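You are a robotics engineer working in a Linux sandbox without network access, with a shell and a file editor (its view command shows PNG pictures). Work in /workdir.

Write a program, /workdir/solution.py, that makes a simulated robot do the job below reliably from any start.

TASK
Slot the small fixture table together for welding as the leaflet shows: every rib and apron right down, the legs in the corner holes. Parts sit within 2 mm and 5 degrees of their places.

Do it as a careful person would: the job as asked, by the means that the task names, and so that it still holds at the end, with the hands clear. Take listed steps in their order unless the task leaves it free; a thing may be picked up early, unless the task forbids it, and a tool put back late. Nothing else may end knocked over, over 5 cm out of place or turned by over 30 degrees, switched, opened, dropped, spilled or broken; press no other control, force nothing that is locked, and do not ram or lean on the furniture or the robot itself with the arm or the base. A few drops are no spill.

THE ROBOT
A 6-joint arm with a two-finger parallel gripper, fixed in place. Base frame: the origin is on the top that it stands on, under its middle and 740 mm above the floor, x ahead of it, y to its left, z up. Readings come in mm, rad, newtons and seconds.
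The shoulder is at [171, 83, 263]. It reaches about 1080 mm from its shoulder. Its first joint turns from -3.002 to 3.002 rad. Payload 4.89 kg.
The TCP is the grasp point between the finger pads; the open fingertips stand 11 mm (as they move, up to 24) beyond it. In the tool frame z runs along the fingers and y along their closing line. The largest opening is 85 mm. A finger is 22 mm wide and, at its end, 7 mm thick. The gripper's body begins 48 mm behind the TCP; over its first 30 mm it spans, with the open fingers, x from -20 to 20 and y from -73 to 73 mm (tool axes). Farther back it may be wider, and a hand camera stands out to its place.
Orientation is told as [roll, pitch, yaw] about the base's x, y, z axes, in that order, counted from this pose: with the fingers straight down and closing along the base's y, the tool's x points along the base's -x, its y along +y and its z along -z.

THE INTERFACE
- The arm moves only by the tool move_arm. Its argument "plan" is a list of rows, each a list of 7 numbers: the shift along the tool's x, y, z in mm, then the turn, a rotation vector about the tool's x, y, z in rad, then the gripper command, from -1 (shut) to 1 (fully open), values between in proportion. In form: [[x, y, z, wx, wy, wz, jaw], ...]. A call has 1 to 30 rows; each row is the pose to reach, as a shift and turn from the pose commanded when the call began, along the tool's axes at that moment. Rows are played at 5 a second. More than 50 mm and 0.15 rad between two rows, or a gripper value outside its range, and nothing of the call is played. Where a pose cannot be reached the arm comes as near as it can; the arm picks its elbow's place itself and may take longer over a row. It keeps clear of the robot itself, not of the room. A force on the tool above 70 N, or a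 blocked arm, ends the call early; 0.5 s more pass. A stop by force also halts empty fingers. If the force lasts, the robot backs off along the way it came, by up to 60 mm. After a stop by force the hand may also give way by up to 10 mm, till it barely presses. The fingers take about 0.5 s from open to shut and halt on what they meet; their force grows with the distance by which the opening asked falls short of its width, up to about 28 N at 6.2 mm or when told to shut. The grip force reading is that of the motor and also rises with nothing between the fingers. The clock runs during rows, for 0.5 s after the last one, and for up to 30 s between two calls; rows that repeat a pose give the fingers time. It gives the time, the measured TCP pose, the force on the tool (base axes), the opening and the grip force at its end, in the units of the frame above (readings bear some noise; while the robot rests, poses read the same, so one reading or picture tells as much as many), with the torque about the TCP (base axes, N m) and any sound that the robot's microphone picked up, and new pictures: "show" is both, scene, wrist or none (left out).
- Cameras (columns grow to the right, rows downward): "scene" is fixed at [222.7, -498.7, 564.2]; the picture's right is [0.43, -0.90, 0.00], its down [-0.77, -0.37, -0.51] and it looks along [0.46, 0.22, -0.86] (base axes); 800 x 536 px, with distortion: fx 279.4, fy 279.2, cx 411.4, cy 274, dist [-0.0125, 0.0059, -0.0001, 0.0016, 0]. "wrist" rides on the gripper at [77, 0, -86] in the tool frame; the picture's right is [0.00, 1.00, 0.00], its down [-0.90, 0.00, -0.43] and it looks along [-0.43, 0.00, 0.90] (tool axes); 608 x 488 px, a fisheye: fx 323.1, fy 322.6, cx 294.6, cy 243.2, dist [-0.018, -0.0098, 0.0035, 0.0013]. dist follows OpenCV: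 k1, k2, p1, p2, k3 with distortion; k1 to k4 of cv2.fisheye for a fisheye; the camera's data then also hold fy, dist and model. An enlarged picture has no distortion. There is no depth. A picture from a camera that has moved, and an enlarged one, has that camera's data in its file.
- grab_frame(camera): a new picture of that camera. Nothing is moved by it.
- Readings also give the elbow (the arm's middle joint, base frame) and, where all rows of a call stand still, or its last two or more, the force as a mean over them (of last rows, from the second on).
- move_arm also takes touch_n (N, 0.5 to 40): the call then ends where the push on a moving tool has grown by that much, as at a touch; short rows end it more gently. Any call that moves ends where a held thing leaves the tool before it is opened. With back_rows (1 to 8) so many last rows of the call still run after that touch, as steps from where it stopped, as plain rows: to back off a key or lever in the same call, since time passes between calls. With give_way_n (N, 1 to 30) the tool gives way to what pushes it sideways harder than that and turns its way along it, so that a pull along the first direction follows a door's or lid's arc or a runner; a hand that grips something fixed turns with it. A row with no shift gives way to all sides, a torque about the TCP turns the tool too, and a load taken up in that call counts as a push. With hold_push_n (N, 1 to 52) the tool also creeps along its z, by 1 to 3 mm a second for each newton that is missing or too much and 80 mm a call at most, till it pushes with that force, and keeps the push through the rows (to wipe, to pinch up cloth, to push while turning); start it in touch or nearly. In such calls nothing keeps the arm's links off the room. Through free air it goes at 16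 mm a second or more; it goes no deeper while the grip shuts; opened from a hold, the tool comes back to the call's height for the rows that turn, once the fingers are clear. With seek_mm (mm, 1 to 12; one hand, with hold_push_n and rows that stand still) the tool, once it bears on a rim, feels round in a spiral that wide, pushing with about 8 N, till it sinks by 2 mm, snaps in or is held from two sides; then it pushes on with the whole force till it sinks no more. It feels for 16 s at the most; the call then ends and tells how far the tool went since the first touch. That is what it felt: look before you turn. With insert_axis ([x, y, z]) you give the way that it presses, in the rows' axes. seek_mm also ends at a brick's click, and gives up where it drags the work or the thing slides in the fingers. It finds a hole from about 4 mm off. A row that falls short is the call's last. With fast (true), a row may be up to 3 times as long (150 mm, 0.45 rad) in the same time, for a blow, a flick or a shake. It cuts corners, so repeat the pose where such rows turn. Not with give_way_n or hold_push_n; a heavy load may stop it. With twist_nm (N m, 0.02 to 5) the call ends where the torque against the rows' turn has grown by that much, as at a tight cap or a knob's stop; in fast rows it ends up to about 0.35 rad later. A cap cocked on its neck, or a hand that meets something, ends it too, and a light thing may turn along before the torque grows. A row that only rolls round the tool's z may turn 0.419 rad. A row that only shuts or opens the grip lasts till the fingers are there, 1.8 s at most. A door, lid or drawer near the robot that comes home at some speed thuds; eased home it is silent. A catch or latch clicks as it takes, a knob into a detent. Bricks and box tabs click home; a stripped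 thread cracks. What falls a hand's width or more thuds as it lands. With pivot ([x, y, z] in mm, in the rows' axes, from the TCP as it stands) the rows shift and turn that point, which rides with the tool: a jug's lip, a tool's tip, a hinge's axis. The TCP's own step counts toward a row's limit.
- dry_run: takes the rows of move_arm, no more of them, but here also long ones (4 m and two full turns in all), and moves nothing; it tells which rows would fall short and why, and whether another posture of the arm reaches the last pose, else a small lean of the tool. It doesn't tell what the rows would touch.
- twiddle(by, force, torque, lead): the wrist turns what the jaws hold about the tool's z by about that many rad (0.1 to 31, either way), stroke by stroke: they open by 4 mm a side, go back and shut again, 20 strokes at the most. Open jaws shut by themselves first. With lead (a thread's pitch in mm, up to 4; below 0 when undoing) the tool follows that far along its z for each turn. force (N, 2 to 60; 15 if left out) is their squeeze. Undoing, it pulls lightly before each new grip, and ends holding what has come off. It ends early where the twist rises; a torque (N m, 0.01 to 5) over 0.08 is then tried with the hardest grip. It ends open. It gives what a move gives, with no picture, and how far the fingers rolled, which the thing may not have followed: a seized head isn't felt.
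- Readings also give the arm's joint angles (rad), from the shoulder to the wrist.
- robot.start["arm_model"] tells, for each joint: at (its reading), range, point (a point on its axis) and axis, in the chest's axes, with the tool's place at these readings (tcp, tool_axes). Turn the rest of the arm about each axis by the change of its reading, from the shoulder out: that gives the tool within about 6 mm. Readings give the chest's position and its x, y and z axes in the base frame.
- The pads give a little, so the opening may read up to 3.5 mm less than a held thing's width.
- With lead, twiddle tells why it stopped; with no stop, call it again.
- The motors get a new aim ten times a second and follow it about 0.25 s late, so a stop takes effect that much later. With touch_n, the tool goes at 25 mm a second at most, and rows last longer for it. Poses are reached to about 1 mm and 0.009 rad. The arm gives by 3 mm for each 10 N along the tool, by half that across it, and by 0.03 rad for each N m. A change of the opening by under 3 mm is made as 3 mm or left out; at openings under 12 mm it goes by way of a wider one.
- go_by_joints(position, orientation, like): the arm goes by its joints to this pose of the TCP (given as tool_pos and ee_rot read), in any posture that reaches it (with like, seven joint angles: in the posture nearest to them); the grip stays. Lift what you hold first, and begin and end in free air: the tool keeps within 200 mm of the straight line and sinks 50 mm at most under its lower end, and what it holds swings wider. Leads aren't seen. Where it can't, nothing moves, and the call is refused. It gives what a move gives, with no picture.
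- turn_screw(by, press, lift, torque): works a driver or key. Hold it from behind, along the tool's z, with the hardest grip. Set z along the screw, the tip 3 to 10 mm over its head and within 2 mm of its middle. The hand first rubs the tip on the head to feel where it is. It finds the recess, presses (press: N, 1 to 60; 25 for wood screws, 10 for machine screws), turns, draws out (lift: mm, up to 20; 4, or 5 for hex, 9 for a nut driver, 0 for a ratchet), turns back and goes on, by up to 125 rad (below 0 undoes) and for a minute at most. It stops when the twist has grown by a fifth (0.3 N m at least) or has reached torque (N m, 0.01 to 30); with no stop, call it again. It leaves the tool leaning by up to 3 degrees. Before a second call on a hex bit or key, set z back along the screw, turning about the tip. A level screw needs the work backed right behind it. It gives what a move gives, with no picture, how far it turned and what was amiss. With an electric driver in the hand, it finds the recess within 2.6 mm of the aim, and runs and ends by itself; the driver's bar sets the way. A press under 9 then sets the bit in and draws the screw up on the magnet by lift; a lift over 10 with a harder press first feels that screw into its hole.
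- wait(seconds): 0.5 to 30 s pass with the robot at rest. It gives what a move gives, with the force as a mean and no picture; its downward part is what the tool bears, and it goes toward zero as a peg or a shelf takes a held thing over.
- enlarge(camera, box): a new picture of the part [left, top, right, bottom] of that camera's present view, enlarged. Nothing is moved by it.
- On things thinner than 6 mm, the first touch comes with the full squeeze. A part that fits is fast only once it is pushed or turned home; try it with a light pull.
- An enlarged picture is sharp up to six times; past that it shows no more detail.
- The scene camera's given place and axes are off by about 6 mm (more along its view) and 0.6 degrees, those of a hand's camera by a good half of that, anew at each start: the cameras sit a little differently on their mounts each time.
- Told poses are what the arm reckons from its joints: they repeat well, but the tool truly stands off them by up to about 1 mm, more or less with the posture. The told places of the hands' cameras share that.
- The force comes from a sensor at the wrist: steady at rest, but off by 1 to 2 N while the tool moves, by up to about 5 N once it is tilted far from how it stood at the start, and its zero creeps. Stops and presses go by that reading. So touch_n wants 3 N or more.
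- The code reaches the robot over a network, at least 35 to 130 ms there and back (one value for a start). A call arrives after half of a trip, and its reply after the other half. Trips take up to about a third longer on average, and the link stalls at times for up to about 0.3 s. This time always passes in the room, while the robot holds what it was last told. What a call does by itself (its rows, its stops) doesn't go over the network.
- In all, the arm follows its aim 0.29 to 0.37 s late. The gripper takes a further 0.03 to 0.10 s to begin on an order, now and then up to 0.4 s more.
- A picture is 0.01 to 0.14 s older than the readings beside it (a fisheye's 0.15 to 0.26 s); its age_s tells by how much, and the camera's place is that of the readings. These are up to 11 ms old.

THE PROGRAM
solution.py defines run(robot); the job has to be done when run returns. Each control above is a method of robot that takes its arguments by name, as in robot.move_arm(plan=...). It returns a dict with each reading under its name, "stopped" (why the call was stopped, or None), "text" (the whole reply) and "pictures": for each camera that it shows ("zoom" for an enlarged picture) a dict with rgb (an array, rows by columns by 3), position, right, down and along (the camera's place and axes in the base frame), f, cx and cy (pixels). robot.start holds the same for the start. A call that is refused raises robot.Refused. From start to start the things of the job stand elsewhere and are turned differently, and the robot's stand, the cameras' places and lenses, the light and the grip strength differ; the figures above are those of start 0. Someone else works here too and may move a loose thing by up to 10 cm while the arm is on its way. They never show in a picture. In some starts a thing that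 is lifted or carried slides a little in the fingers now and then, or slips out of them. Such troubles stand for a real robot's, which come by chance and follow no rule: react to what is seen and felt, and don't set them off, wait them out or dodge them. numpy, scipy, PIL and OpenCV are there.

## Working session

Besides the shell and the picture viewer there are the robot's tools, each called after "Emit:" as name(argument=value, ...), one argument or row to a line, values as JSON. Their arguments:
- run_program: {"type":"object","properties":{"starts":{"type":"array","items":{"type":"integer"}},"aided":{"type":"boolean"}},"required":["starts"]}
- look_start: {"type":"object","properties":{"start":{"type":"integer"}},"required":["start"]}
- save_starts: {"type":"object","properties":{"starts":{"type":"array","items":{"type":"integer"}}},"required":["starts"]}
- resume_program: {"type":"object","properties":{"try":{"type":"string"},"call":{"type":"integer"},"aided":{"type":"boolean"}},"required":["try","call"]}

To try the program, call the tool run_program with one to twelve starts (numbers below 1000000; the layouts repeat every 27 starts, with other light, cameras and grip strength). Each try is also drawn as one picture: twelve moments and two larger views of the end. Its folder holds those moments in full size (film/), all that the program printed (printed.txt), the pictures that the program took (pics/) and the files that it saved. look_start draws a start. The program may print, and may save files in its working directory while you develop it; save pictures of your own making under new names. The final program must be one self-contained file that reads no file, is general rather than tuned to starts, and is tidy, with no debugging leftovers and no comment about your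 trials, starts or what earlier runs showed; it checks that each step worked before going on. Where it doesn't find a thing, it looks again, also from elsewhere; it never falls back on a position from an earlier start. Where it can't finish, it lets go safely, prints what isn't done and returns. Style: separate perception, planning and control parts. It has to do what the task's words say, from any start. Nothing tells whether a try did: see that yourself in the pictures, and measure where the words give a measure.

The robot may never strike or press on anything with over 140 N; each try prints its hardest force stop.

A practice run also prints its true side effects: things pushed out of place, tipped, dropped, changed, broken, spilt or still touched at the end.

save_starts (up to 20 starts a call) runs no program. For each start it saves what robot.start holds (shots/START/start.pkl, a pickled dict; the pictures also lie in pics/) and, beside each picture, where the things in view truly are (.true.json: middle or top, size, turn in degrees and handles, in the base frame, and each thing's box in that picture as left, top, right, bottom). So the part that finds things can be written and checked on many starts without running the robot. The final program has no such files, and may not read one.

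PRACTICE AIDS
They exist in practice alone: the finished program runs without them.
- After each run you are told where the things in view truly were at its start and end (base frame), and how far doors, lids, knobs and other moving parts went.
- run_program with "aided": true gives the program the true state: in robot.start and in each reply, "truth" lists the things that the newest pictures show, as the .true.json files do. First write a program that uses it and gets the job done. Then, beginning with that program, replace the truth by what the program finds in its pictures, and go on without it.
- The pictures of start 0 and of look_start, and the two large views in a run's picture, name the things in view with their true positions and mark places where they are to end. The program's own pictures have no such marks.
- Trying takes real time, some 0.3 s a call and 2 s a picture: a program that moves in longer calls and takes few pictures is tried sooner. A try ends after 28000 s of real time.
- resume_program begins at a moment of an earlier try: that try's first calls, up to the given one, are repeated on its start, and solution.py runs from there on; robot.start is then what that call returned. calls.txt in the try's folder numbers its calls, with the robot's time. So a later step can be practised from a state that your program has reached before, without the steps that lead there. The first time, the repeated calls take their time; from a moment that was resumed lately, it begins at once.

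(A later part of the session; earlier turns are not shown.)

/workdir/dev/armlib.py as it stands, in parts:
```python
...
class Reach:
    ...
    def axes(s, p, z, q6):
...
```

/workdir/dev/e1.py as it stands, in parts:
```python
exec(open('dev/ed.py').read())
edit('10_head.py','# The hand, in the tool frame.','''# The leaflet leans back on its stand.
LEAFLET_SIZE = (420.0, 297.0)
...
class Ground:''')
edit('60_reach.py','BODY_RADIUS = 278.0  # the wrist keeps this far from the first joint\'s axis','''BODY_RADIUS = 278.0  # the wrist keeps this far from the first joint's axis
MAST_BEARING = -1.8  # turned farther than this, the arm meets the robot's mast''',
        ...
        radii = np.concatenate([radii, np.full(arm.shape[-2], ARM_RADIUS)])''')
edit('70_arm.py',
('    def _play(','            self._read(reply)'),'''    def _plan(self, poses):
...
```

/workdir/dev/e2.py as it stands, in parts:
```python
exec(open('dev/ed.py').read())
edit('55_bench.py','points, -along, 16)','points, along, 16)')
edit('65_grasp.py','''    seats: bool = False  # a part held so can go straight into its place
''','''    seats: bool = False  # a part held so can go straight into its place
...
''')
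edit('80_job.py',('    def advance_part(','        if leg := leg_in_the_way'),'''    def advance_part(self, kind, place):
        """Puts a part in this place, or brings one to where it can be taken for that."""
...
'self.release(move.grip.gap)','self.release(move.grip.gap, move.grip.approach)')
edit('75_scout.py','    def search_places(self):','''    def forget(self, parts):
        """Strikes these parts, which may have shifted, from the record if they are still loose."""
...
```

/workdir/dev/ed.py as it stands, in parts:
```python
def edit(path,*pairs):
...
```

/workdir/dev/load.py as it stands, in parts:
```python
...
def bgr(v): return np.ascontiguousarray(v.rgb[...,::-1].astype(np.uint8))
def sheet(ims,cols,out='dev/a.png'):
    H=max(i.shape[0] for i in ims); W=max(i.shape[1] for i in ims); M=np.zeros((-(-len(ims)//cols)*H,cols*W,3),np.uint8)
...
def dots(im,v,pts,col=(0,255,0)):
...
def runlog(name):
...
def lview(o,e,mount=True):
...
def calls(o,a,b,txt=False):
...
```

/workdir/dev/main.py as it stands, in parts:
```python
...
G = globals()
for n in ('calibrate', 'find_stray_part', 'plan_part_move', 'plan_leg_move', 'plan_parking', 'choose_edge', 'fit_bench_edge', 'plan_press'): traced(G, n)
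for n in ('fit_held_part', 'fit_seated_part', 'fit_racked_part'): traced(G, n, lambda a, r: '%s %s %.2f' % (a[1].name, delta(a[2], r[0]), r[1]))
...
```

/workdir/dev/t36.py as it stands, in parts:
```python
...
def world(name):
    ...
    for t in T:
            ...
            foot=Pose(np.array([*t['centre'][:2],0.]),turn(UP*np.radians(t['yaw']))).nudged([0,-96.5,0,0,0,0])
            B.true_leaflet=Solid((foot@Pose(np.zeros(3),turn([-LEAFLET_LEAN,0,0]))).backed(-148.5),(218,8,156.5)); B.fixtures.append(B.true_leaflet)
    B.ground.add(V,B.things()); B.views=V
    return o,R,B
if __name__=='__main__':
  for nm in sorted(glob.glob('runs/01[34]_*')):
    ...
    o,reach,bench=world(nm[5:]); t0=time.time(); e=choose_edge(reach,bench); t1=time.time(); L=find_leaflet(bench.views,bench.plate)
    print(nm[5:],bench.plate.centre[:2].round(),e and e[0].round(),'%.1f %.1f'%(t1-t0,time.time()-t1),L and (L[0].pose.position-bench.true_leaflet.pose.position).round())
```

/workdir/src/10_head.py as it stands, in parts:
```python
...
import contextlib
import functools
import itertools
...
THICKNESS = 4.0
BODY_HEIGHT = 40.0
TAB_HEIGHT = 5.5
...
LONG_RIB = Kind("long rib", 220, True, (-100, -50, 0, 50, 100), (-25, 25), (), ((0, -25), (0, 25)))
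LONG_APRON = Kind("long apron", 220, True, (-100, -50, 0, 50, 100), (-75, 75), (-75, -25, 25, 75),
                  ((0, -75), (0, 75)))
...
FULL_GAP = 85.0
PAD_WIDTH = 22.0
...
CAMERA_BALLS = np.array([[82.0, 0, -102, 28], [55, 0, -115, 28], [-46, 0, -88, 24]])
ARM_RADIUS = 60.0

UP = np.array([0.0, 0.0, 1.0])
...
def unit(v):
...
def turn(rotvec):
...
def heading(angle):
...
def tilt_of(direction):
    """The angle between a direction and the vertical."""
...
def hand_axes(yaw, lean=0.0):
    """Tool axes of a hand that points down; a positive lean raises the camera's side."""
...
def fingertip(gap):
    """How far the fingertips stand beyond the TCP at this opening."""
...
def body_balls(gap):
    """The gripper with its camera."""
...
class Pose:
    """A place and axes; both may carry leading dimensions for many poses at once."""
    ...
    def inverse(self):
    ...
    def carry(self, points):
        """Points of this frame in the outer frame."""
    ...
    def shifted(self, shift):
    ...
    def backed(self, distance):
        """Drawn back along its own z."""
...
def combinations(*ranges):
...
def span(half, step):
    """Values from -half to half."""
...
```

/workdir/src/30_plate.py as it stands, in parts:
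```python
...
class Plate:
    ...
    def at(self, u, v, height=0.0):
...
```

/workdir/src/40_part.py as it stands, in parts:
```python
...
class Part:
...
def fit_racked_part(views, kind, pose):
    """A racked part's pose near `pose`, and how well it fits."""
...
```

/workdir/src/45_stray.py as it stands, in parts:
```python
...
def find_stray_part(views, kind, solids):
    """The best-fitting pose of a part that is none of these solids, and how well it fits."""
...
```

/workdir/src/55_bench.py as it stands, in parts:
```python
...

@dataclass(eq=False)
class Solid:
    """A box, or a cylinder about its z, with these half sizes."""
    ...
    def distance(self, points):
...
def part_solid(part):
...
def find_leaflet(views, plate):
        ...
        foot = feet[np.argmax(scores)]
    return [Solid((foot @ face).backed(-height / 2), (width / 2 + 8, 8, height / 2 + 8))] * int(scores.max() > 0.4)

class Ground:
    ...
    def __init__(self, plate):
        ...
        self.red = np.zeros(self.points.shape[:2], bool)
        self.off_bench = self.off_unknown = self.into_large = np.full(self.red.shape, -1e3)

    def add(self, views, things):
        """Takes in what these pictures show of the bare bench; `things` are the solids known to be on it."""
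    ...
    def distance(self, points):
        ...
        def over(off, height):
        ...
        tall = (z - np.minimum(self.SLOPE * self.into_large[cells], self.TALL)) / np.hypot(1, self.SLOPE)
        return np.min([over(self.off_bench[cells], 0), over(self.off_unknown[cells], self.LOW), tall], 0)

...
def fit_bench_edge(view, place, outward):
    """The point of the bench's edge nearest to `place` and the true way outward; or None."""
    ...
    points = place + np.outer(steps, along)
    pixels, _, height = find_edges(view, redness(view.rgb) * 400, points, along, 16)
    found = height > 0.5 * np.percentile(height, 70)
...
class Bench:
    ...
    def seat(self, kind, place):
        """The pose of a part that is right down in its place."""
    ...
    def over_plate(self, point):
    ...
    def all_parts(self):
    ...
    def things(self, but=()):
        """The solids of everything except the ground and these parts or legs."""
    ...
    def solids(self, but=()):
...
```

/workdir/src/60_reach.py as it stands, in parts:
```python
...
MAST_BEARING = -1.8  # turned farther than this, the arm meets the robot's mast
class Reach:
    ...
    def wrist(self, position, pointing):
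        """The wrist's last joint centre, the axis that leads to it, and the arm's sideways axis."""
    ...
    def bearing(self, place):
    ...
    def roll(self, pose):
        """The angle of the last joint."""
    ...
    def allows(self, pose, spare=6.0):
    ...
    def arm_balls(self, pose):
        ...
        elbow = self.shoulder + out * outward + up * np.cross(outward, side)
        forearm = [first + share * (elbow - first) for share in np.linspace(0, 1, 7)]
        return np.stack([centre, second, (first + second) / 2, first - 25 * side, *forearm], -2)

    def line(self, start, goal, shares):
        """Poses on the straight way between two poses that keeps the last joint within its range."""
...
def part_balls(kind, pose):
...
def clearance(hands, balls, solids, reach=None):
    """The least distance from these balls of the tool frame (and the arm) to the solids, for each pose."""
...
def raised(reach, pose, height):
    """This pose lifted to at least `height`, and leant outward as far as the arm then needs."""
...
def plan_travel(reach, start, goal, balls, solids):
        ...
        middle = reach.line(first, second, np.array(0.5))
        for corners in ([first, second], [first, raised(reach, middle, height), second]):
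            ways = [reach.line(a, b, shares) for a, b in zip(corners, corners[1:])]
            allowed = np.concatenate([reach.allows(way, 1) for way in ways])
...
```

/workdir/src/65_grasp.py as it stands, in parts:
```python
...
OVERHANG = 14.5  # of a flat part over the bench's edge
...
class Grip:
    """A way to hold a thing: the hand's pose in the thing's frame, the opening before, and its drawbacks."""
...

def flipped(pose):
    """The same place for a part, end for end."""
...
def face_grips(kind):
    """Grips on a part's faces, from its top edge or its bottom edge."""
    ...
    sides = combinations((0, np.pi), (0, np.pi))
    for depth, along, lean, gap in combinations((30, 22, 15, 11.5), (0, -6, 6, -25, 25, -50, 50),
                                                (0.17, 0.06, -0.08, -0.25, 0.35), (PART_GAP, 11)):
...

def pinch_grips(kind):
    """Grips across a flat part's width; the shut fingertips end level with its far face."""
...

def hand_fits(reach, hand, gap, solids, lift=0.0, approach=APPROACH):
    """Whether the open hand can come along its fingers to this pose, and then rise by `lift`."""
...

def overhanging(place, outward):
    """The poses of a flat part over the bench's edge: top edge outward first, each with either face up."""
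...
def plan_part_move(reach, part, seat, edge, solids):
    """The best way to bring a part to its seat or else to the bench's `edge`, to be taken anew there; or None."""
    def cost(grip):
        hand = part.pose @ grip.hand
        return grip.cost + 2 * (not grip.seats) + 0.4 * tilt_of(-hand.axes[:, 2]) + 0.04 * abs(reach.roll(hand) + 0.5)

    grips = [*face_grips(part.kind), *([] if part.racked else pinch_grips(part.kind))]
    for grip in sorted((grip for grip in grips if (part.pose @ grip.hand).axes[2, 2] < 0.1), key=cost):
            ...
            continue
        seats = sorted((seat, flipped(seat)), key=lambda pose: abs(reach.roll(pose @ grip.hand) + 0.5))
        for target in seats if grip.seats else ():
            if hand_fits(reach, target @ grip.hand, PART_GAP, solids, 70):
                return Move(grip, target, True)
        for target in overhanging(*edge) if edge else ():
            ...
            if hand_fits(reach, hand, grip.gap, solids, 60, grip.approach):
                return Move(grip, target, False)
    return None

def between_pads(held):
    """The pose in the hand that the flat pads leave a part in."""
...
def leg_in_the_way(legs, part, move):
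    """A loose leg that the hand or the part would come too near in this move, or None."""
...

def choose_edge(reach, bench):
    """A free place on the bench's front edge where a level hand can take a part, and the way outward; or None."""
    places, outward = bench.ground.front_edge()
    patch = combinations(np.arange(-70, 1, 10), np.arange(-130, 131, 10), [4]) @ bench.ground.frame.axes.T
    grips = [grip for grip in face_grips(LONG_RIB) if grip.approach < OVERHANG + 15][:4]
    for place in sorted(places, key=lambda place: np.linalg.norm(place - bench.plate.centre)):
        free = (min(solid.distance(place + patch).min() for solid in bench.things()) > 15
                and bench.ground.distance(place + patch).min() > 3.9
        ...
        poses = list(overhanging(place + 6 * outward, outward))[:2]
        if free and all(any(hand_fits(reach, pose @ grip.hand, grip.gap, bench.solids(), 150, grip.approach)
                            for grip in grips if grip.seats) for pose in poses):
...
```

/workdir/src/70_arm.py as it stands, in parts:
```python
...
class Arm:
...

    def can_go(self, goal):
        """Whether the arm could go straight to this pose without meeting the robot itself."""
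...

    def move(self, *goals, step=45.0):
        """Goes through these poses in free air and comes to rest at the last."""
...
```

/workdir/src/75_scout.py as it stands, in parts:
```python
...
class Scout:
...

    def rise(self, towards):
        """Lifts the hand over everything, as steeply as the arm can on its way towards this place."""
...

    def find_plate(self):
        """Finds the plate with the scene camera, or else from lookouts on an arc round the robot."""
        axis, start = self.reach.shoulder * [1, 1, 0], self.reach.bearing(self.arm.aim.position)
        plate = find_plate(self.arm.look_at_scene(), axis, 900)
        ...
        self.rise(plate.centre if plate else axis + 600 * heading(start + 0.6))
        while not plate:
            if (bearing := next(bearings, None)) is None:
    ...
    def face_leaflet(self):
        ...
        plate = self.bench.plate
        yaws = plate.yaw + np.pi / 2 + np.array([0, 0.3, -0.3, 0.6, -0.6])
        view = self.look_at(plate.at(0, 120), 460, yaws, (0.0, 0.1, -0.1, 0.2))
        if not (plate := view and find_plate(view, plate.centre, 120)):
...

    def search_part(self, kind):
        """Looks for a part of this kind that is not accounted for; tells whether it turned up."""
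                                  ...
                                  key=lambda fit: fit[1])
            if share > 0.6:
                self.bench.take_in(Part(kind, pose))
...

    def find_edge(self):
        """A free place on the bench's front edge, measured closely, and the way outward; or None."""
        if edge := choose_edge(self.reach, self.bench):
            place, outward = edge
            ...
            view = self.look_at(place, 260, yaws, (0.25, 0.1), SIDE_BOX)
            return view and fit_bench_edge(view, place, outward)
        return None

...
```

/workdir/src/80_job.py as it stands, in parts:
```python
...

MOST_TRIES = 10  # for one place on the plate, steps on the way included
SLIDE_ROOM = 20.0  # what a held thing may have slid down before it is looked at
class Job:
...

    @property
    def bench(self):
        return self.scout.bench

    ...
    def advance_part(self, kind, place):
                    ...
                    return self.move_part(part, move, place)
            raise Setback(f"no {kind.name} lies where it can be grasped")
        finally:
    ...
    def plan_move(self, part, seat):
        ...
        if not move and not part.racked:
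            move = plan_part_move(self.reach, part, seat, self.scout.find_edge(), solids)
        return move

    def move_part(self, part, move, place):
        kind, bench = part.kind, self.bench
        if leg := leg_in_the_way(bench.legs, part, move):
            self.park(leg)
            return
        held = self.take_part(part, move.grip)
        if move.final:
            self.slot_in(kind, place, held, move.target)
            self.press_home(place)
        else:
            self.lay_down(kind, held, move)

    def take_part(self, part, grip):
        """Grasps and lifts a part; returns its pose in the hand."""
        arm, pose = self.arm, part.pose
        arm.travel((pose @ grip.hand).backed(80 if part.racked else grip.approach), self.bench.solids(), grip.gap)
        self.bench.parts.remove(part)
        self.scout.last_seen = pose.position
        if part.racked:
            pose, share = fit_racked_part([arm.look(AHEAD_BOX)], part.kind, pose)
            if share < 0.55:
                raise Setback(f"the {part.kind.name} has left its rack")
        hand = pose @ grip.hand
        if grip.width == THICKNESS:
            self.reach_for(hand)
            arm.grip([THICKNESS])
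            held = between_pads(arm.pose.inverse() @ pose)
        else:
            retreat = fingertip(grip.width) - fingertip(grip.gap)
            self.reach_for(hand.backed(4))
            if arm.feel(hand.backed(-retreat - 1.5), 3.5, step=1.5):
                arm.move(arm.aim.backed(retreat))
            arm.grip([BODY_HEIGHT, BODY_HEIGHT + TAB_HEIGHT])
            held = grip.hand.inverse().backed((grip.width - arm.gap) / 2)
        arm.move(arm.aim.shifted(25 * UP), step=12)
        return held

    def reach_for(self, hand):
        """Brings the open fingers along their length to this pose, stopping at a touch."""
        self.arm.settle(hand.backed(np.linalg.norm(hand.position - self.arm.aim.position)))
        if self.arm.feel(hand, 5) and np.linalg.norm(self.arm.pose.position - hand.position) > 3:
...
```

```bash
cd /workdir; cat > dev/e3.py <<'E'
exec(open('dev/ed.py').read())
edit('10_head.py','ARM_RADIUS = 60.0','ARM_RADIUS = 42.0')
edit('55_bench.py','(width / 2 + 8, 8, height / 2 + 8))]','(width / 2 + 2, 3, height / 2 + 2))]')
edit('60_reach.py','np.linspace(0, 1, 7)]','np.linspace(0, 1, 10)]','(first + second) / 2, first - 25 * side, *forearm]','*(first + share * self.side_offset * side for share in (0.35, 0.7, -0.15)),\n                         *forearm]',
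'    def line(self','''    def way_from_mast(self, pose):
        """Poses that tip the hand up by the wrist alone and then swing the arm clear of the mast, if need be."""
        centre, link, side = self.wrist(pose.position, pose.axes[:, 2])
        swing = MAST_BEARING + 0.2 - np.arctan2(-side[0], side[1])
        steps = [(centre - self.wrist_length * link, -0.25 * side)] * 3 + [(self.shoulder, swing / 3 * UP)] * 3
        for pivot, twist in steps if swing > 0.05 else ():
            pose = Pose(pivot + turn(twist) @ (pose.position - pivot), turn(twist) @ pose.axes)
            yield pose

    def line(self''')
edit('70_arm.py',('    def can_go(','    def move(self'),'')
edit('75_scout.py',('    def rise(self','    def find_plate'),'''    def rise(self):
        """Lifts the hand over everything on the bench."""
        way = [self.arm.aim, *self.reach.way_from_mast(self.arm.aim)]
        self.arm.move(*way, raised(self.reach, way[-1], LOOKOUT_HEIGHT))
        self.arm.open(FULL_GAP)

''',
("        axis, start = self.reach.shoulder","        while not plate"),'''        self.rise()
        axis = self.reach.shoulder * [1, 1, 0]
        plate = find_plate(self.arm.look_at_scene(), axis, 900)
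        bearings = iter(np.arange(MAST_BEARING + 0.5, 1.5, 0.4))
''')
E
python dev/e3.py; cat > dev/t37.py <<'E'
exec(open('dev/t36.py').read().split("if __name__")[0].replace('(218,8,156.5)','(212,3,150.5)'))
o,R,B=world('016_start37'); p=min(B.parts,key=lambda p:p.pose.position[0])
for p in B.parts:
  for pl in p.kind.places[-1:]:
    m=plan_part_move(R,p,B.seat(p.kind,pl),None,B.solids([p,*B.legs])); print(p.kind.name,p.pose.position[:2],m and ('%.2f'%m.grip.cost,m.grip.hand.axes[:,2],m.grip.hand.position))
o,R,B=world('016_start46'); v=B.views[0]; im=bgr(v); dots(im,v,B.true_leaflet.pose.carry(combinations((-210,210),[0],span(148,10)))); cv2.imwrite('dev/a.png',im)
print((B.true_leaflet.pose.position-B.plate.centre))
E
python dev/t37.py; for s in 34 38 41 44 46; do echo == $s; grep -v "fit_seated\|find_legs\|surest\|fit_racked\|lower" runs/016_start$s/trace.txt | sed -n '/DROP/,$p' | cut -c1-125 | awk '!s[substr($0,12,34)]++' | head -19; done
```

```text
long rib [ 354. -810.] ('0.00', array([ 0.1692, -0.    , -0.9856]), array([-4.1579,  0.    , -5.7779]))
long apron [ 318. -810.] ('0.00', array([ 0.1692, -0.    , -0.9856]), array([-4.1579,  0.    , -5.7779]))
long apron [ 282. -810.] ('0.00', array([ 0.1692, -0.    , -0.9856]), array([-4.1579,  0.    , -5.7779]))
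long rib [ 246. -810.] ('0.38', array([ 0.1692, -0.    , -0.9856]), array([-4.1579,  0.    ,  9.2221]))
cross rib [ 330. -282.] ('0.00', array([-0.0799,  0.    , -0.9968]), array([ 1.964 , -0.    , -5.5022]))
end apron [ 330. -246.] ('0.20', array([-0.0799,  0.    , -0.9968]), array([ 1.964 , -0.    ,  2.4978]))
cross rib [ 330. -210.] ('0.00', array([-0.0799,  0.    , -0.9968]), array([ 1.964 , -0.    , -5.5022]))
cross rib [ 330. -174.] ('0.00', array([ 0.0799,  0.    , -0.9968]), array([-1.964 ,  0.    , -5.5022]))
end apron [ 330. -138.] ('0.20', array([ 0.0799,  0.    , -0.9968]), array([-1.964 ,  0.    ,  2.4978]))
[-295.4102  -29.7356  126.5321]
== 34
  98   248 DROP advance_part/move_part/slot_in 7 22
  99   252 SETBACK the held thing slipped in or out of the fingers [ 359.1 -623.3  109. ]
 110   276 find_stray_part (P[ 287.8 -700.2   25.4], 0.92) [5.0s]
 116   295 find_stray_part (P[ 288.1 -700.5   25.1], 0.87) [5.0s]
 120   307 plan_part_move None [0.7s]
 120   307 choose_edge ([ 557.39 -162.52    0.  ], [ 1. -0.  0.]) [0.1s]
 122   312 fit_bench_edge ([ 550.49 -162.51    0.  ], [ 1. -0.  0.]) [0.0s]
 122   312 plan_part_move Move(cost 0.00 w40 final False P[ 565.  -162.5    2. ]) [0.2s]
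 141   360 find_stray_part (P[ 286.7 -700.3   25.3], 0.88) [5.0s]
 147   375 fit_bench_edge ([ 550.54 -162.51    0.  ], [ 1. -0.  0.]) [0.0s]
 167   424 find_stray_part (P[ 286.8 -700.3   25.4], 0.87) [4.9s]
 171   434 plan_part_move None [0.8s]
 192   487 find_stray_part (P[ 289.4 -700.4   25.3], 0.87) [5.2s]
 198   503 fit_bench_edge ([ 550.52 -162.51    0.  ], [ 1. -0.  0.]) [0.0s]
 198   503 plan_part_move Move(cost 0.80 w40 final False P[ 565.  -162.5    2. ]) [0.3s]
 225   582 find_stray_part (P[ 564.2 -165.6    1. ], 0.96) [4.9s]
 225   582 plan_part_move None [1.2s]
 225   582 choose_edge None [0.1s]
 225   582 plan_part_move Move(cost 0.00 w4 final True P[ 406.2 -450.4   46. ]) [0.1s]
== 38
  71   174 DROP advance_part/move_part/slot_in 11 22
  72   179 SETBACK the held thing slipped in or out of the fingers [ 292.1 -468.9  109.1]
  83   205 find_stray_part (P[ 277.4 -538.9   54.9], 0.90) [3.8s]
  89   224 find_stray_part (P[ 277.4 -539.1   54.2], 0.91) [3.9s]
  91   231 plan_part_move Move(cost 0.00 w4 final True P[ 304.3 -401.1   46. ]) [0.1s]
  98   248 fit_held_part long rib d[  4.95  -0.78 -32.19] r[-0. -1. -3.] 0.80 [0.2s]
 105   262 plan_press P[ 304.1 -485.1   76.2] [0.0s]
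 131   329 find_stray_part (P[ 378.4 -626.8   23.1], 0.97) [4.9s]
 137   346 find_stray_part (P[ 378.3 -626.7   22.6], 0.93) [5.0s]
 141   358 plan_part_move None [1.1s]
 141   358 choose_edge None [0.1s]
 141   358 SETBACK no long apron lies where it can be grasped [ 241.5 -400.3  184.9]
 150   383 find_stray_part (P[ 378.4 -626.6   22.9], 0.95) [4.9s]
 154   395 plan_part_move None [1.0s]
 163   420 find_stray_part (P[ 378.3 -626.6   22.8], 0.94) [4.9s]
 167   432 plan_part_move None [0.9s]
 215   567 find_stray_part (P[ 378.4 -626.7   22.9], 0.93) [4.9s]
 247   660 END
== 41
  55   146 DROP advance_part/move_part/slot_in 2 21
  56   149 SETBACK the held thing slipped in or out of the fingers [ 352.6 -781.1  119. ]
 139   347 SETBACK there is no way for the arm to go [428.2 -34.1 276.1]
 158   393 find_stray_part (P[ 384.4 -805.9   25.1], 0.92) [3.6s]
 164   413 find_stray_part (P[ 384.3 -805.7   25.4], 0.97) [3.6s]
 164   413 plan_part_move None [0.5s]
 164   413 choose_edge ([ 548.75 -213.35    0.  ], [1. 0. 0.]) [0.1s]
 166   423 fit_bench_edge ([ 548.13 -213.35    0.  ], [ 1. -0.  0.]) [0.0s]
 166   423 plan_part_move Move(cost 0.00 w40 final False P[ 562.6 -213.4    2. ]) [0.2s]
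 170   434 plan_leg_move None [0.7s]
 170   434 plan_leg_move (Grip(P[-20.4  -0.  -45.5] z[0.97 0.   0.26]), P[ 473.4 -880.2   22.8], P[ 511.6 -390.    12.5]) [0.
 170   434 plan_parking (Grip(P[-20.4  -0.  -45.5] z[0.97 0.   0.26]), P[ 473.4 -880.2   22.8], P[ 511.6 -390.    12.5]) [1.9
 178   461 fit_held_leg [0. 0. 0.] [0.3s]
 197   504 find_stray_part (P[ 384.2 -805.8   25.7], 0.97) [3.6s]
 197   504 plan_part_move None [0.4s]
 197   504 choose_edge ([ 548.75 -189.35    0.  ], [1. 0. 0.]) [0.1s]
 199   514 fit_bench_edge ([ 548.23 -189.35    0.  ], [ 1. -0.  0.]) [0.0s]
 220   572 find_stray_part (P[ 561.3 -190.1    1.6], 0.90) [3.6s]
 220   572 plan_part_move None [1.0s]
== 44
  98   246 DROP advance_part/move_part/slot_in 6 26
  99   250 SETBACK the held thing slipped in or out of the fingers [ 335.5 -650.   139.6]
 110   276 find_stray_part (P[ 281.7 -688.9   38.2], 0.93) [5.1s]
 116   295 find_stray_part (P[ 281.8 -688.9   37.9], 0.89) [5.1s]
 120   308 plan_part_move None [0.8s]
 120   308 choose_edge ([ 550.69 -207.48    0.  ], [1. 0. 0.]) [0.0s]
 122   313 fit_bench_edge ([ 548.53 -207.48    0.  ], [1. 0. 0.]) [0.0s]
 122   313 plan_part_move Move(cost 0.00 w40 final False P[ 563.  -207.5    2. ]) [0.3s]
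 128   331 SETBACK the fingers did not close on the thing [ 291.  -688.4   55. ]
 138   356 find_stray_part (P[ 420.6 -710.8    7.8], 0.61) [5.3s]
 144   376 find_stray_part (P[ 459.4 -710.     3.1], 0.49) [5.0s]
 150   393 find_stray_part (P[ 420.2 -711.5    8.5], 0.55) [5.2s]
 156   414 find_stray_part (P[ 285.4 -687.6   65.7], 0.89) [5.1s]
 162   434 find_stray_part (P[ 460.7 -711.     3.9], 0.54) [5.1s]
 166   448 plan_part_move Move(cost 0.00 w4 final True P[ 403.8 -399.6   46. ]) [0.1s]
 181   491 find_stray_part (P[ 417.4 -710.4   10.7], 0.52) [5.2s]
 187   511 find_stray_part (P[ 459.8 -710.2    3.1], 0.49) [4.8s]
 193   531 find_stray_part (P[ 419.  -710.7   11.2], 0.42) [5.2s]
 199   550 find_stray_part (P[ 276.8 -685.7   82. ], 0.44) [5.0s]
== 46
 172   413 DROP advance_part/move_part/slot_in 5 12
 173   416 SETBACK the held thing slipped in or out of the fingers [ 280.3 -477.9  104. ]
 184   442 find_stray_part (P[ 278.9 -422.5   13.8], 0.91) [3.0s]
 190   460 find_stray_part (P[ 279.  -422.3   14.2], 0.93) [2.8s]
 203   485 plan_part_move None [2.0s]
 203   485 choose_edge ([ 500.59 -358.18    0.  ], [1. 0. 0.]) [0.0s]
 205   492 fit_bench_edge ([ 500.19 -358.18    0.  ], [ 1. -0.  0.]) [0.0s]
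 205   492 plan_part_move Move(cost 0.80 w40 final False P[ 514.7 -358.2    2. ]) [0.6s]
 224   540 find_stray_part (P[ 515.9 -360.2    0.8], 0.92) [2.7s]
 224   540 plan_part_move None [1.0s]
 224   540 choose_edge ([ 502.35 -118.18    0.  ], [1. 0. 0.]) [0.1s]
 226   549 fit_bench_edge ([ 500.57 -118.18    0.  ], [1. 0. 0.]) [0.0s]
 226   549 plan_part_move Move(cost 0.00 w46 final False P[ 515.1 -118.2    2. ]) [0.2s]
 246   601 find_stray_part (P[ 515.5 -118.4    1.2], 0.88) [2.6s]
 246   601 plan_part_move None [1.3s]
 246   601 choose_edge None [0.1s]
 246   601 plan_part_move None [1.4s]
 246   601 SETBACK no cross rib lies where it can be grasped [ 453.8 -117.9  200.8]
 256   634 find_stray_part (P[ 515.5 -118.3    1.2], 0.87) [2.5s]
```

View /workdir/dev/a.png

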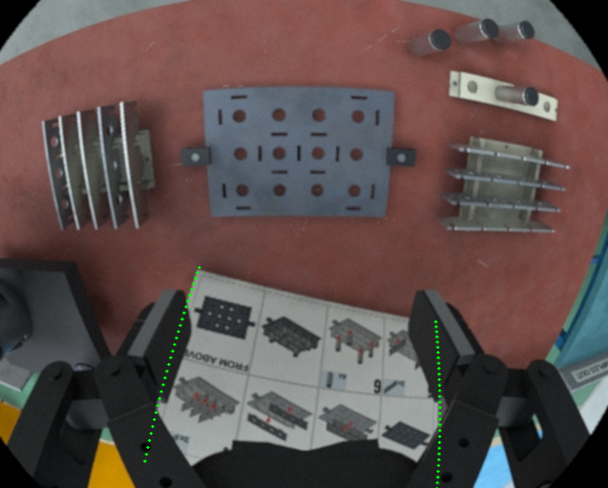

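```bash
cd /workdir; sed -n '/ 225 /,$p' runs/016_start34/trace.txt | cut -c1-120 | head -12; cat > dev/t37.py <<'E'
exec(open('dev/load.py').read())
o=runlog('016_start34'); calls(o,124,131); print('...'); calls(o,200,214)
for e in o['log']:
    for t in e.get('truth',[]):
        if t['centre'][2]<-50: print(e['n'],t); break
    else: continue
    break
E
python dev/t37.py | cut -c1-190; grep -i -h "thud\|sound" runs/016_start34/calls.txt | head -5 | cut -c1-200
```

```text
 225   582 find_stray_part (P[ 564.2 -165.6    1. ], 0.96) [4.9s]
 225   582 plan_part_move None [1.2s]
 225   582 choose_edge None [0.1s]
 225   582 plan_part_move None [1.2s]
 225   582 plan_part_move Move(cost 0.00 w4 final True P[ 406.2 -450.4   46. ]) [0.1s]
 227   596 fit_racked_part long apron d[-2.67 -4.04  0.05] r[-0.  0. -2.] 0.10 [0.1s]
 227   596 SETBACK the long apron has left its rack [ 282.3 -778.2  119. ]
 237   622 find_stray_part (P[ 564.1 -165.5    1.5], 0.91) [4.6s]
 239   631 fit_seated_part long rib d[-0.28 -0.24 -0.46] r[-1.  2.  1.] 0.97 [0.1s]
 241   632 fit_seated_part long rib d[ 0.23 -0.28 -0.2 ] r[-1.  4.  1.] 0.82 [0.1s]
 241   632 plan_part_move None [1.2s]
 241   632 choose_edge None [0.1s]
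124 319 move 2  reach_for [ 308.4 -700.1   90.5] [ 0.002  0.004 -1.558] F [ 0.7 -0.1 -0.5] g 58.1   
125 322 move 13 {'touch_n': 5} reach_for [ 308.3 -700.2   49.7] [ 0.002  0.004 -1.558] F [0.2 0.  0.2] g 58.1   
126 325 move 10 {'touch_n': 3.5} take_part [ 308.6 -699.8   43.4] [ 0.002  0.004 -1.558] F [ 0.1 -0.2  1. ] g 58.1 stopped in row 9: the force on the tool changed by  
127 326 move 2  take_part [ 308.4 -699.9   46.3] [ 0.002  0.004 -1.558] F [-0.1 -0.2  0. ] g 58.1   
128 332 move 4  take_part [ 303.8 -700.6   47.5] [-0.014  0.003 -1.566] F [-11.7   0.8   2.9] g 44.0   
129 334 move 5  take_part [ 288.2 -701.3   64.4] [-0.045  0.009 -1.569] F [-48.9  -1.6 -11.8] g 6.8   
130 335 move 21 {'touch_n': 5} let_go [ 285.8 -701.3   64.7] [-0.061  0.009 -1.571] F [-5.6 -0.2  1.6] g 4.0 stopped in row 4: the force on the tool changed by  
131 337 move 3  let_go [ 285.4 -701.2   64.2] [-0.06   0.007 -1.571] F [ 1.2 -0.4  0.6] g 16.1   
...
200 510 move 2  reach_for [ 309.3 -740.6   91.1] [ 0.014 -0.004 -1.595] F [-0.4 -0.2  0.3] g 58.1   
201 511 move 2  reach_for [ 308.1 -740.8   91.3] [ 0.009  0.004 -1.595] F [ 0.4 -0.3 -0.4] g 58.1   
202 514 move 13 {'touch_n': 5} reach_for [ 308.2 -740.8   50.4] [ 0.009  0.004 -1.595] F [0.2 0.  0.3] g 58.1   
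203 517 move 10 {'touch_n': 3.5} take_part [ 308.1 -740.9   42.3] [ 0.009  0.004 -1.595] F [0.1 0.2 0.3] g 58.1   
204 523 move 4  take_part [ 303.2 -741.4   42.7] [-0.007  0.    -1.586] F [-13.5   0.2   2.1] g 44.4   
205 525 move 5  take_part [ 304.7 -740.1   62.6] [-0.003  0.002 -1.59 ] F [-8.3 -0.1 -6.6] g 44.9   
206 532 move 30  lay_down [ 513.9 -205.1  121.4] [-0.004  0.002  1.088] F [-0.2 -0.1 -5.1] g 44.0   
207 535 move 13  lay_down [ 546.  -123.3   51.3] [0.002 0.005 1.566] F [ 0.4  0.1 -2.6] g 44.0   
208 540 move 21 {'touch_n': 4} lay_down [ 545.8 -123.5   21.7] [0.009 0.003 1.566] F [0.2 0.1 1. ] g 44.0 stopped in row 21: the force on the tool changed b  
209 541 move 3  release [ 545.6 -123.5   21.7] [-0.003  0.004  1.566] F [0.1 0.1 0.5] g 58.7   
210 543 move 6  release [ 545.7 -123.5   66.9] [-0.003  0.004  1.566] F [-0.5 -0.3  0.2] g 58.7   
211 550 move 30  look_from [ 522.1 -410.6  172.5] [ 0.071 -0.128 -1.061] F [ 0.6  0.4 -0.5] g 58.7   
212 556 move 30  look_from [ 496.  -724.7  287.6] [0.003 0.304 2.58 ] F [-0.2  1.1  0.5] g 58.7   
213 558 move 3  look_from [ 496.  -728.9  289.7] [-0.007  0.309  2.546] F [-0.5  0.6  0.1] g 58.3   
214 559 move 3  look_from [ 496.  -728.9  289.6] [-0.007  0.309  2.546] F [-0.6  0.2  0.3] g 85.1   
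209 {'name': 'long apron', 'centre': [632.0, -116.0, -738.0], 'size': [220.0, 4.0, 46.0], 'yaw': -78.0, 'tilt': 90, 'foot_top_z': [-740.0, -736.0]}
```

```bash
cd /workdir; cat > dev/e4.py <<'E'
exec(open('dev/ed.py').read())
edit('55_bench.py','''        self.off_bench = self.off_unknown = self.into_large = np.full(self.red.shape, -1e3)
''','''        self.off_bench = self.off_unknown = self.into_large = np.full(self.red.shape, -1e3)
        self.rim = None  # a point on the front edge and the way outward, once measured closely
''',
'''        return np.min([over(self.off_bench[cells], 0), over''','''        off_bench = self.off_bench[cells]
        if self.rim:
            off_bench = np.maximum(off_bench, (points - self.rim[0]) @ self.rim[1])
        return np.min([over(off_bench, 0), over''',
'points, along, 16)','points, along, 28)')
edit('60_reach.py',
'''        for corners in ([first, second], [first, raised(reach, middle, height), second]):
''','''        outward = heading(reach.bearing(middle.position))
        detours = ([first, raised(reach, middle.shifted(out * outward), height), second] for out in (0, 100, 200))
        for corners in itertools.chain([[first, second]], detours):
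''')
edit('65_grasp.py',
('@dataclass(eq=False)\nclass Move:','def flipped'),'''class Errand(enum.Enum):
    SEAT = "into its place on the plate"
    EDGE = "over the bench's edge, to be taken anew"
    SHOVE = "a little aside, to make room for the fingers"


@dataclass(eq=False)
class Move:
    """A grip on a part, and the pose that the part is to get by it."""
    grip: Grip
    target: Pose
    errand: Errand


''',
'(30, 22, 15, 11.5)','(30, 22, 15, 11.5, 8)',
('def pinch_grips(kind):','        on_tab'),'''def pinch_grips(kind, offsets=(0, 12, 25, 40, 55)):
    """Grips across a flat part's width; the shut fingertips end level with its far face."""
    for along, lean, skew, gap in combinations(np.unique([offsets, np.negative(offsets)]), (0, -0.25, 0.25, -0.5, 0.5),
                                               (0, -0.25, 0.25), (58, 51)):
''',
'def hand_fits(','''def push_grips(part, end):
    """Poses of the shut hand just off one end of a part."""
    tip = part.pose.carry([[end * (part.kind.length / 2 + 17), 0, -BODY_HEIGHT / 2]])[0]
    along = np.arctan2(*part.pose.axes[1::-1, 0])
    for quarters, lean in combinations((1, -1, 0, 2), (0, -0.3, 0.3)):
        axes = hand_axes(along + quarters * np.pi / 2, lean)
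        hand = Pose(tip + PAD_WIDTH / 2 * abs(lean) * UP - fingertip(0) * axes[:, 2], axes)
        yield Grip(part.pose.inverse() @ hand, 0.0, 0.0, abs(lean) + 0.2 * (quarters % 2 == 0))


def hand_fits(''',
'def overhanging(','''def fitting_grips(reach, part, grips, solids, most=None):
    """Those of these grips, the best first, with which the hand gets to the part and shuts on nothing else."""
    def cost(grip):
        hand = part.pose @ grip.hand
        return grip.cost + 2 * (not grip.seats) + 0.4 * tilt_of(-hand.axes[:, 2]) + 0.04 * abs(reach.roll(hand) + 0.5)

    for grip in sorted((grip for grip in grips if (part.pose @ grip.hand).axes[2, 2] < 0.1), key=cost)[:most]:
        hand = part.pose @ grip.hand
        if (hand_fits(reach, hand, grip.gap, [*solids, part_solid(part)], 60, grip.approach)
                and clearance(hand.backed(2), body_balls(grip.width), solids) > 0):
            yield grip


def overhanging(''',
('    def cost(grip):\n        hand = part.pose @ grip.hand\n        return grip.cost + 2 * (not grip.seats) + 0.4 * tilt_of(-hand.axes[:, 2]) + 0.04 * abs(reach.roll(hand) + 0.5)\n\n    grips = [','        seats = sorted'),
'''    for grip in fitting_grips(reach, part, [*face_grips(part.kind), *([] if part.racked else pinch_grips(part.kind))],
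                              solids):
''',
'Move(grip, target, True)','Move(grip, target, Errand.SEAT)','Move(grip, target, False)','Move(grip, target, Errand.EDGE)',
'def between_pads','''def plan_shove(reach, part, solids, chance):
    """A drag by one end, or a push on one end, that slides a part to where it has more room; or None."""
    along = unit(part.pose.axes[:, 0] * [1, 1, 0])
    across, half = np.cross(UP, along), part.kind.length / 2
    points = part_balls(part.kind, part.pose)[:, :3]
    drags = list(itertools.islice(fitting_grips(reach, part, pinch_grips(part.kind, half - np.array([0, 15, 30, 45])),
                                                solids), 12))
    options = [(side * length * across, drags) for side in (-1, 1) for length in (16, 28, 45)]
    for end in (-1, 1):
        pushes = list(fitting_grips(reach, part, push_grips(part, end), solids))
        options += [(-end * length * along, drags + pushes) for length in (35, 55, 80, 110)]
    fallback = None
    for shift, grips in sorted(options, key=lambda option: np.linalg.norm(option[0]) + chance.uniform(0, 25)):
        way = np.outer(np.linspace(0, 1, 12), shift)
        room = np.array([solid.distance(points + way[:, None] + UP).min(1) for solid in solids])
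        if (room.min(1) < np.minimum(room[:, 0], 2) - 1.5).any():
            continue
        for grip in grips:
            hands = (part.pose @ grip.hand).backed(2).shifted(way)
            hands = Pose(hands.position, np.broadcast_to(hands.axes, (len(way), 3, 3)))
            if reach.allows(hands).all() and clearance(hands, body_balls(grip.gap), solids, reach).min() > 0.5:
                move = Move(grip, part.pose.shifted(shift), Errand.SHOVE)
                if any(fitting_grips(reach, Part(part.kind, move.target), pinch_grips(part.kind), solids, 60)):
                    return move
                fallback = fallback or move
                break
    return fallback


def between_pads''',
'def choose_edge(reach, bench):\n    """A free place on the bench\'s front edge where a level hand can take a part','def choose_edge(reach, bench, part):\n    """A free place on the bench\'s front edge where a level hand can take this part',
'for solid in bench.things()) > 15','for solid in bench.things([part])) > 15',
'grip.gap, bench.solids(), 150','grip.gap, bench.solids([part]), 150',
'face_grips(LONG_RIB) if grip.approach < OVERHANG + 15][:4]','face_grips(part.kind) if grip.approach < OVERHANG + 15][:4]')
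edit('10_head.py','import functools','import enum\nimport functools')
edit('75_scout.py','''        yaws = plate.yaw + np.pi / 2 + np.array([0, 0.3, -0.3, 0.6, -0.6])
        view = self.look_at(plate.at(0, 120), 460, yaws, (0.0, 0.1, -0.1, 0.2))''','''        yaws = plate.yaw - np.pi / 2 + np.array([0, -0.3, 0.3])
        view = self.look_at(plate.at(0, 150), 460, yaws, (0.65, 0.55, 0.45))''',
'if share > 0.6:','if share > 0.68:',
'def find_edge(self):','def find_edge(self, part):','choose_edge(self.reach, self.bench)','choose_edge(self.reach, self.bench, part)',
'''            return view and fit_bench_edge(view, place, outward)
''','''            if edge := view and fit_bench_edge(view, place, outward):
                self.bench.ground.rim = edge
                return edge
''')
edit('80_job.py','MOST_TRIES = 10','MOST_TRIES = 14',
'''checked

    @property''','''checked
        self.chance = np.random.default_rng(0)  # varies the shoves

    @property''',
'''            raise Setback(f"no {kind.name} lies where''','''            for part in strays:
                if move := plan_shove(self.reach, part, bench.solids(but=[part, *bench.legs]), self.chance):
                    return self.move_part(part, move, place)
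            raise Setback(f"no {kind.name} lies where''',
'self.scout.find_edge()','self.scout.find_edge(part)',
('    def move_part(','    def reach_for'),'''    def move_part(self, part, move, place):
        arm = self.arm
        if leg := leg_in_the_way(self.bench.legs, part, move):
            self.park(leg)
            return
        held = self.take_part(part, move.grip)
        if move.errand is Errand.SHOVE:
            arm.feel(arm.aim.shifted(move.target.position - part.pose.position), 12)
            self.release(move.grip.gap)
            self.scout.last_seen = move.target.position
            self.shaken |= self.bench.over_plate(move.target.position)
            return
        arm.move(arm.aim.shifted(25 * UP), step=12)
        if move.errand is Errand.EDGE:
            self.lay_down(part.kind, held, move)
        else:
            self.slot_in(part.kind, place, held, move.target)
            self.press_home(place)

    def take_part(self, part, grip):
        """Brings the hand to a part and shuts it, unless it is to push; returns the part's pose in the hand."""
        arm, pose = self.arm, part.pose
        arm.travel((pose @ grip.hand).backed(80 if part.racked else grip.approach), self.bench.solids(), grip.gap)
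        self.bench.parts.remove(part)
        self.scout.last_seen = pose.position
        if part.racked:
            pose, share = fit_racked_part([arm.look(AHEAD_BOX)], part.kind, pose)
            if share < 0.55:
                raise Setback(f"the {part.kind.name} has left its rack")
        hand = pose @ grip.hand
        if grip.width == THICKNESS:
            self.reach_for(hand)
            arm.grip([THICKNESS])
            return between_pads(arm.pose.inverse() @ pose)
        retreat = max(fingertip(grip.width) - fingertip(grip.gap), 1.5)
        self.reach_for(hand.backed(4))
        if arm.feel(hand.backed(-retreat - 1.5), 3.5, step=1.5):
            arm.move(arm.aim.backed(retreat))
        if grip.width:
            arm.grip([BODY_HEIGHT, BODY_HEIGHT + TAB_HEIGHT])
        return grip.hand.inverse().backed((grip.width - arm.gap) / 2)

''')
s=open('dev/main.py').read().replace("x.final","x.errand.name").replace("'plan_press'","'plan_press', 'plan_shove'"); open('dev/main.py','w').write(s)
E
python dev/e4.py; cat > dev/t37.py <<'E'
exec(open('dev/t36.py').read().split("if __name__")[0].replace('(218,8,156.5)','(212,3,150.5)'))
def stray(o,R,B,kind,n,gone):
    V=[lview(o,e) for e in o['log'][:n] if 'search_part' in e['tag'] and e['call']=='enlarge'][-3:]
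    B.parts=[p for p in B.parts if not any(abs(p.pose.position[0]-x)<3 and p.kind.lengthwise for x in gone)]
    for pl in LONG_RIB.places: B.seated[pl]=Part(LONG_RIB,B.seat(LONG_RIB,pl))
    pose,sh=find_stray_part(V,kind,[B.fixtures[0],*map(part_solid,B.all_parts())]); p=Part(kind,pose); B.parts.append(p); return p
for s,n in ((34,116),(44,116),(38,137),(44,156)):
    o,R,B=world(f'016_start{s}'); p=stray(o,R,B,LONG_APRON,n,(354,246,318)); S=B.solids([p,*B.legs]); e=choose_edge(R,B,p)
    t0=time.time(); m=plan_part_move(R,p,B.seat(p.kind,(0,75)),e,S); t1=time.time(); sv=plan_shove(R,p,S,np.random.default_rng(0))
    print(s,p.pose.position.round(),p.pose.axes[:,2].round(2),e and e[0].round(),m and (m.errand.name,m.grip.width,m.grip.cost,m.grip.hand.position),'%.1f %.1f'%(t1-t0,time.time()-t1),sv and (sv.grip.width,sv.grip.hand.position.round(),(sv.target.position-p.pose.position).round()))
    for q in B.parts:
        if q.racked and q.kind is LONG_APRON: m=plan_part_move(R,q,B.seat(p.kind,(0,75)),None,B.solids([q,*B.legs])); print('   racked',m and (m.grip.cost,m.grip.hand.position))
E
python dev/t37.py
```

```text
34 [ 288. -700.   25.] [-1.   -0.01 -0.  ] [ 551. -211.    0.] None 0.8 0.3 (45.5, array([-65.,  20., -23.]), array([28.,  0.,  0.]))
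   racked (np.float64(0.375), array([-4.1579,  0.    ,  9.2221]))
44 [ 282. -689.   38.] [-0.95  0.01  0.31] [ 547. -231.    0.] ('EDGE', 40.0, np.float64(0.5), array([  0.    ,  14.9678, -14.404 ])) 0.3 0.3 (40.0, array([-110.,   21.,  -20.]), array([16., -0.,  0.]))
   racked (np.float64(0.55), array([-4.1579,  0.    , 16.2221]))
38 [ 378. -627.   23.] [ 0.99 -0.14  0.01] [ 551. -215.    0.] ('EDGE', 40.0, np.float64(0.0), array([  0.    ,  20.6191, -20.    ])) 0.2 0.2 (45.5, array([-65.,  20., -23.]), array([16., -2.,  0.]))
   racked (np.float64(0.0), array([-4.1579,  0.    , -5.7779]))
44 [ 285. -688.   66.] [-0.    0.05  1.  ] [ 547. -231.    0.] ('SEAT', 4.0, np.float64(0.375), array([4.1579, 0.    , 9.2221])) 0.2 0.6 (0.0, array([128.,   0.,   4.]), array([-0., 55.,  0.]))
   racked None
```

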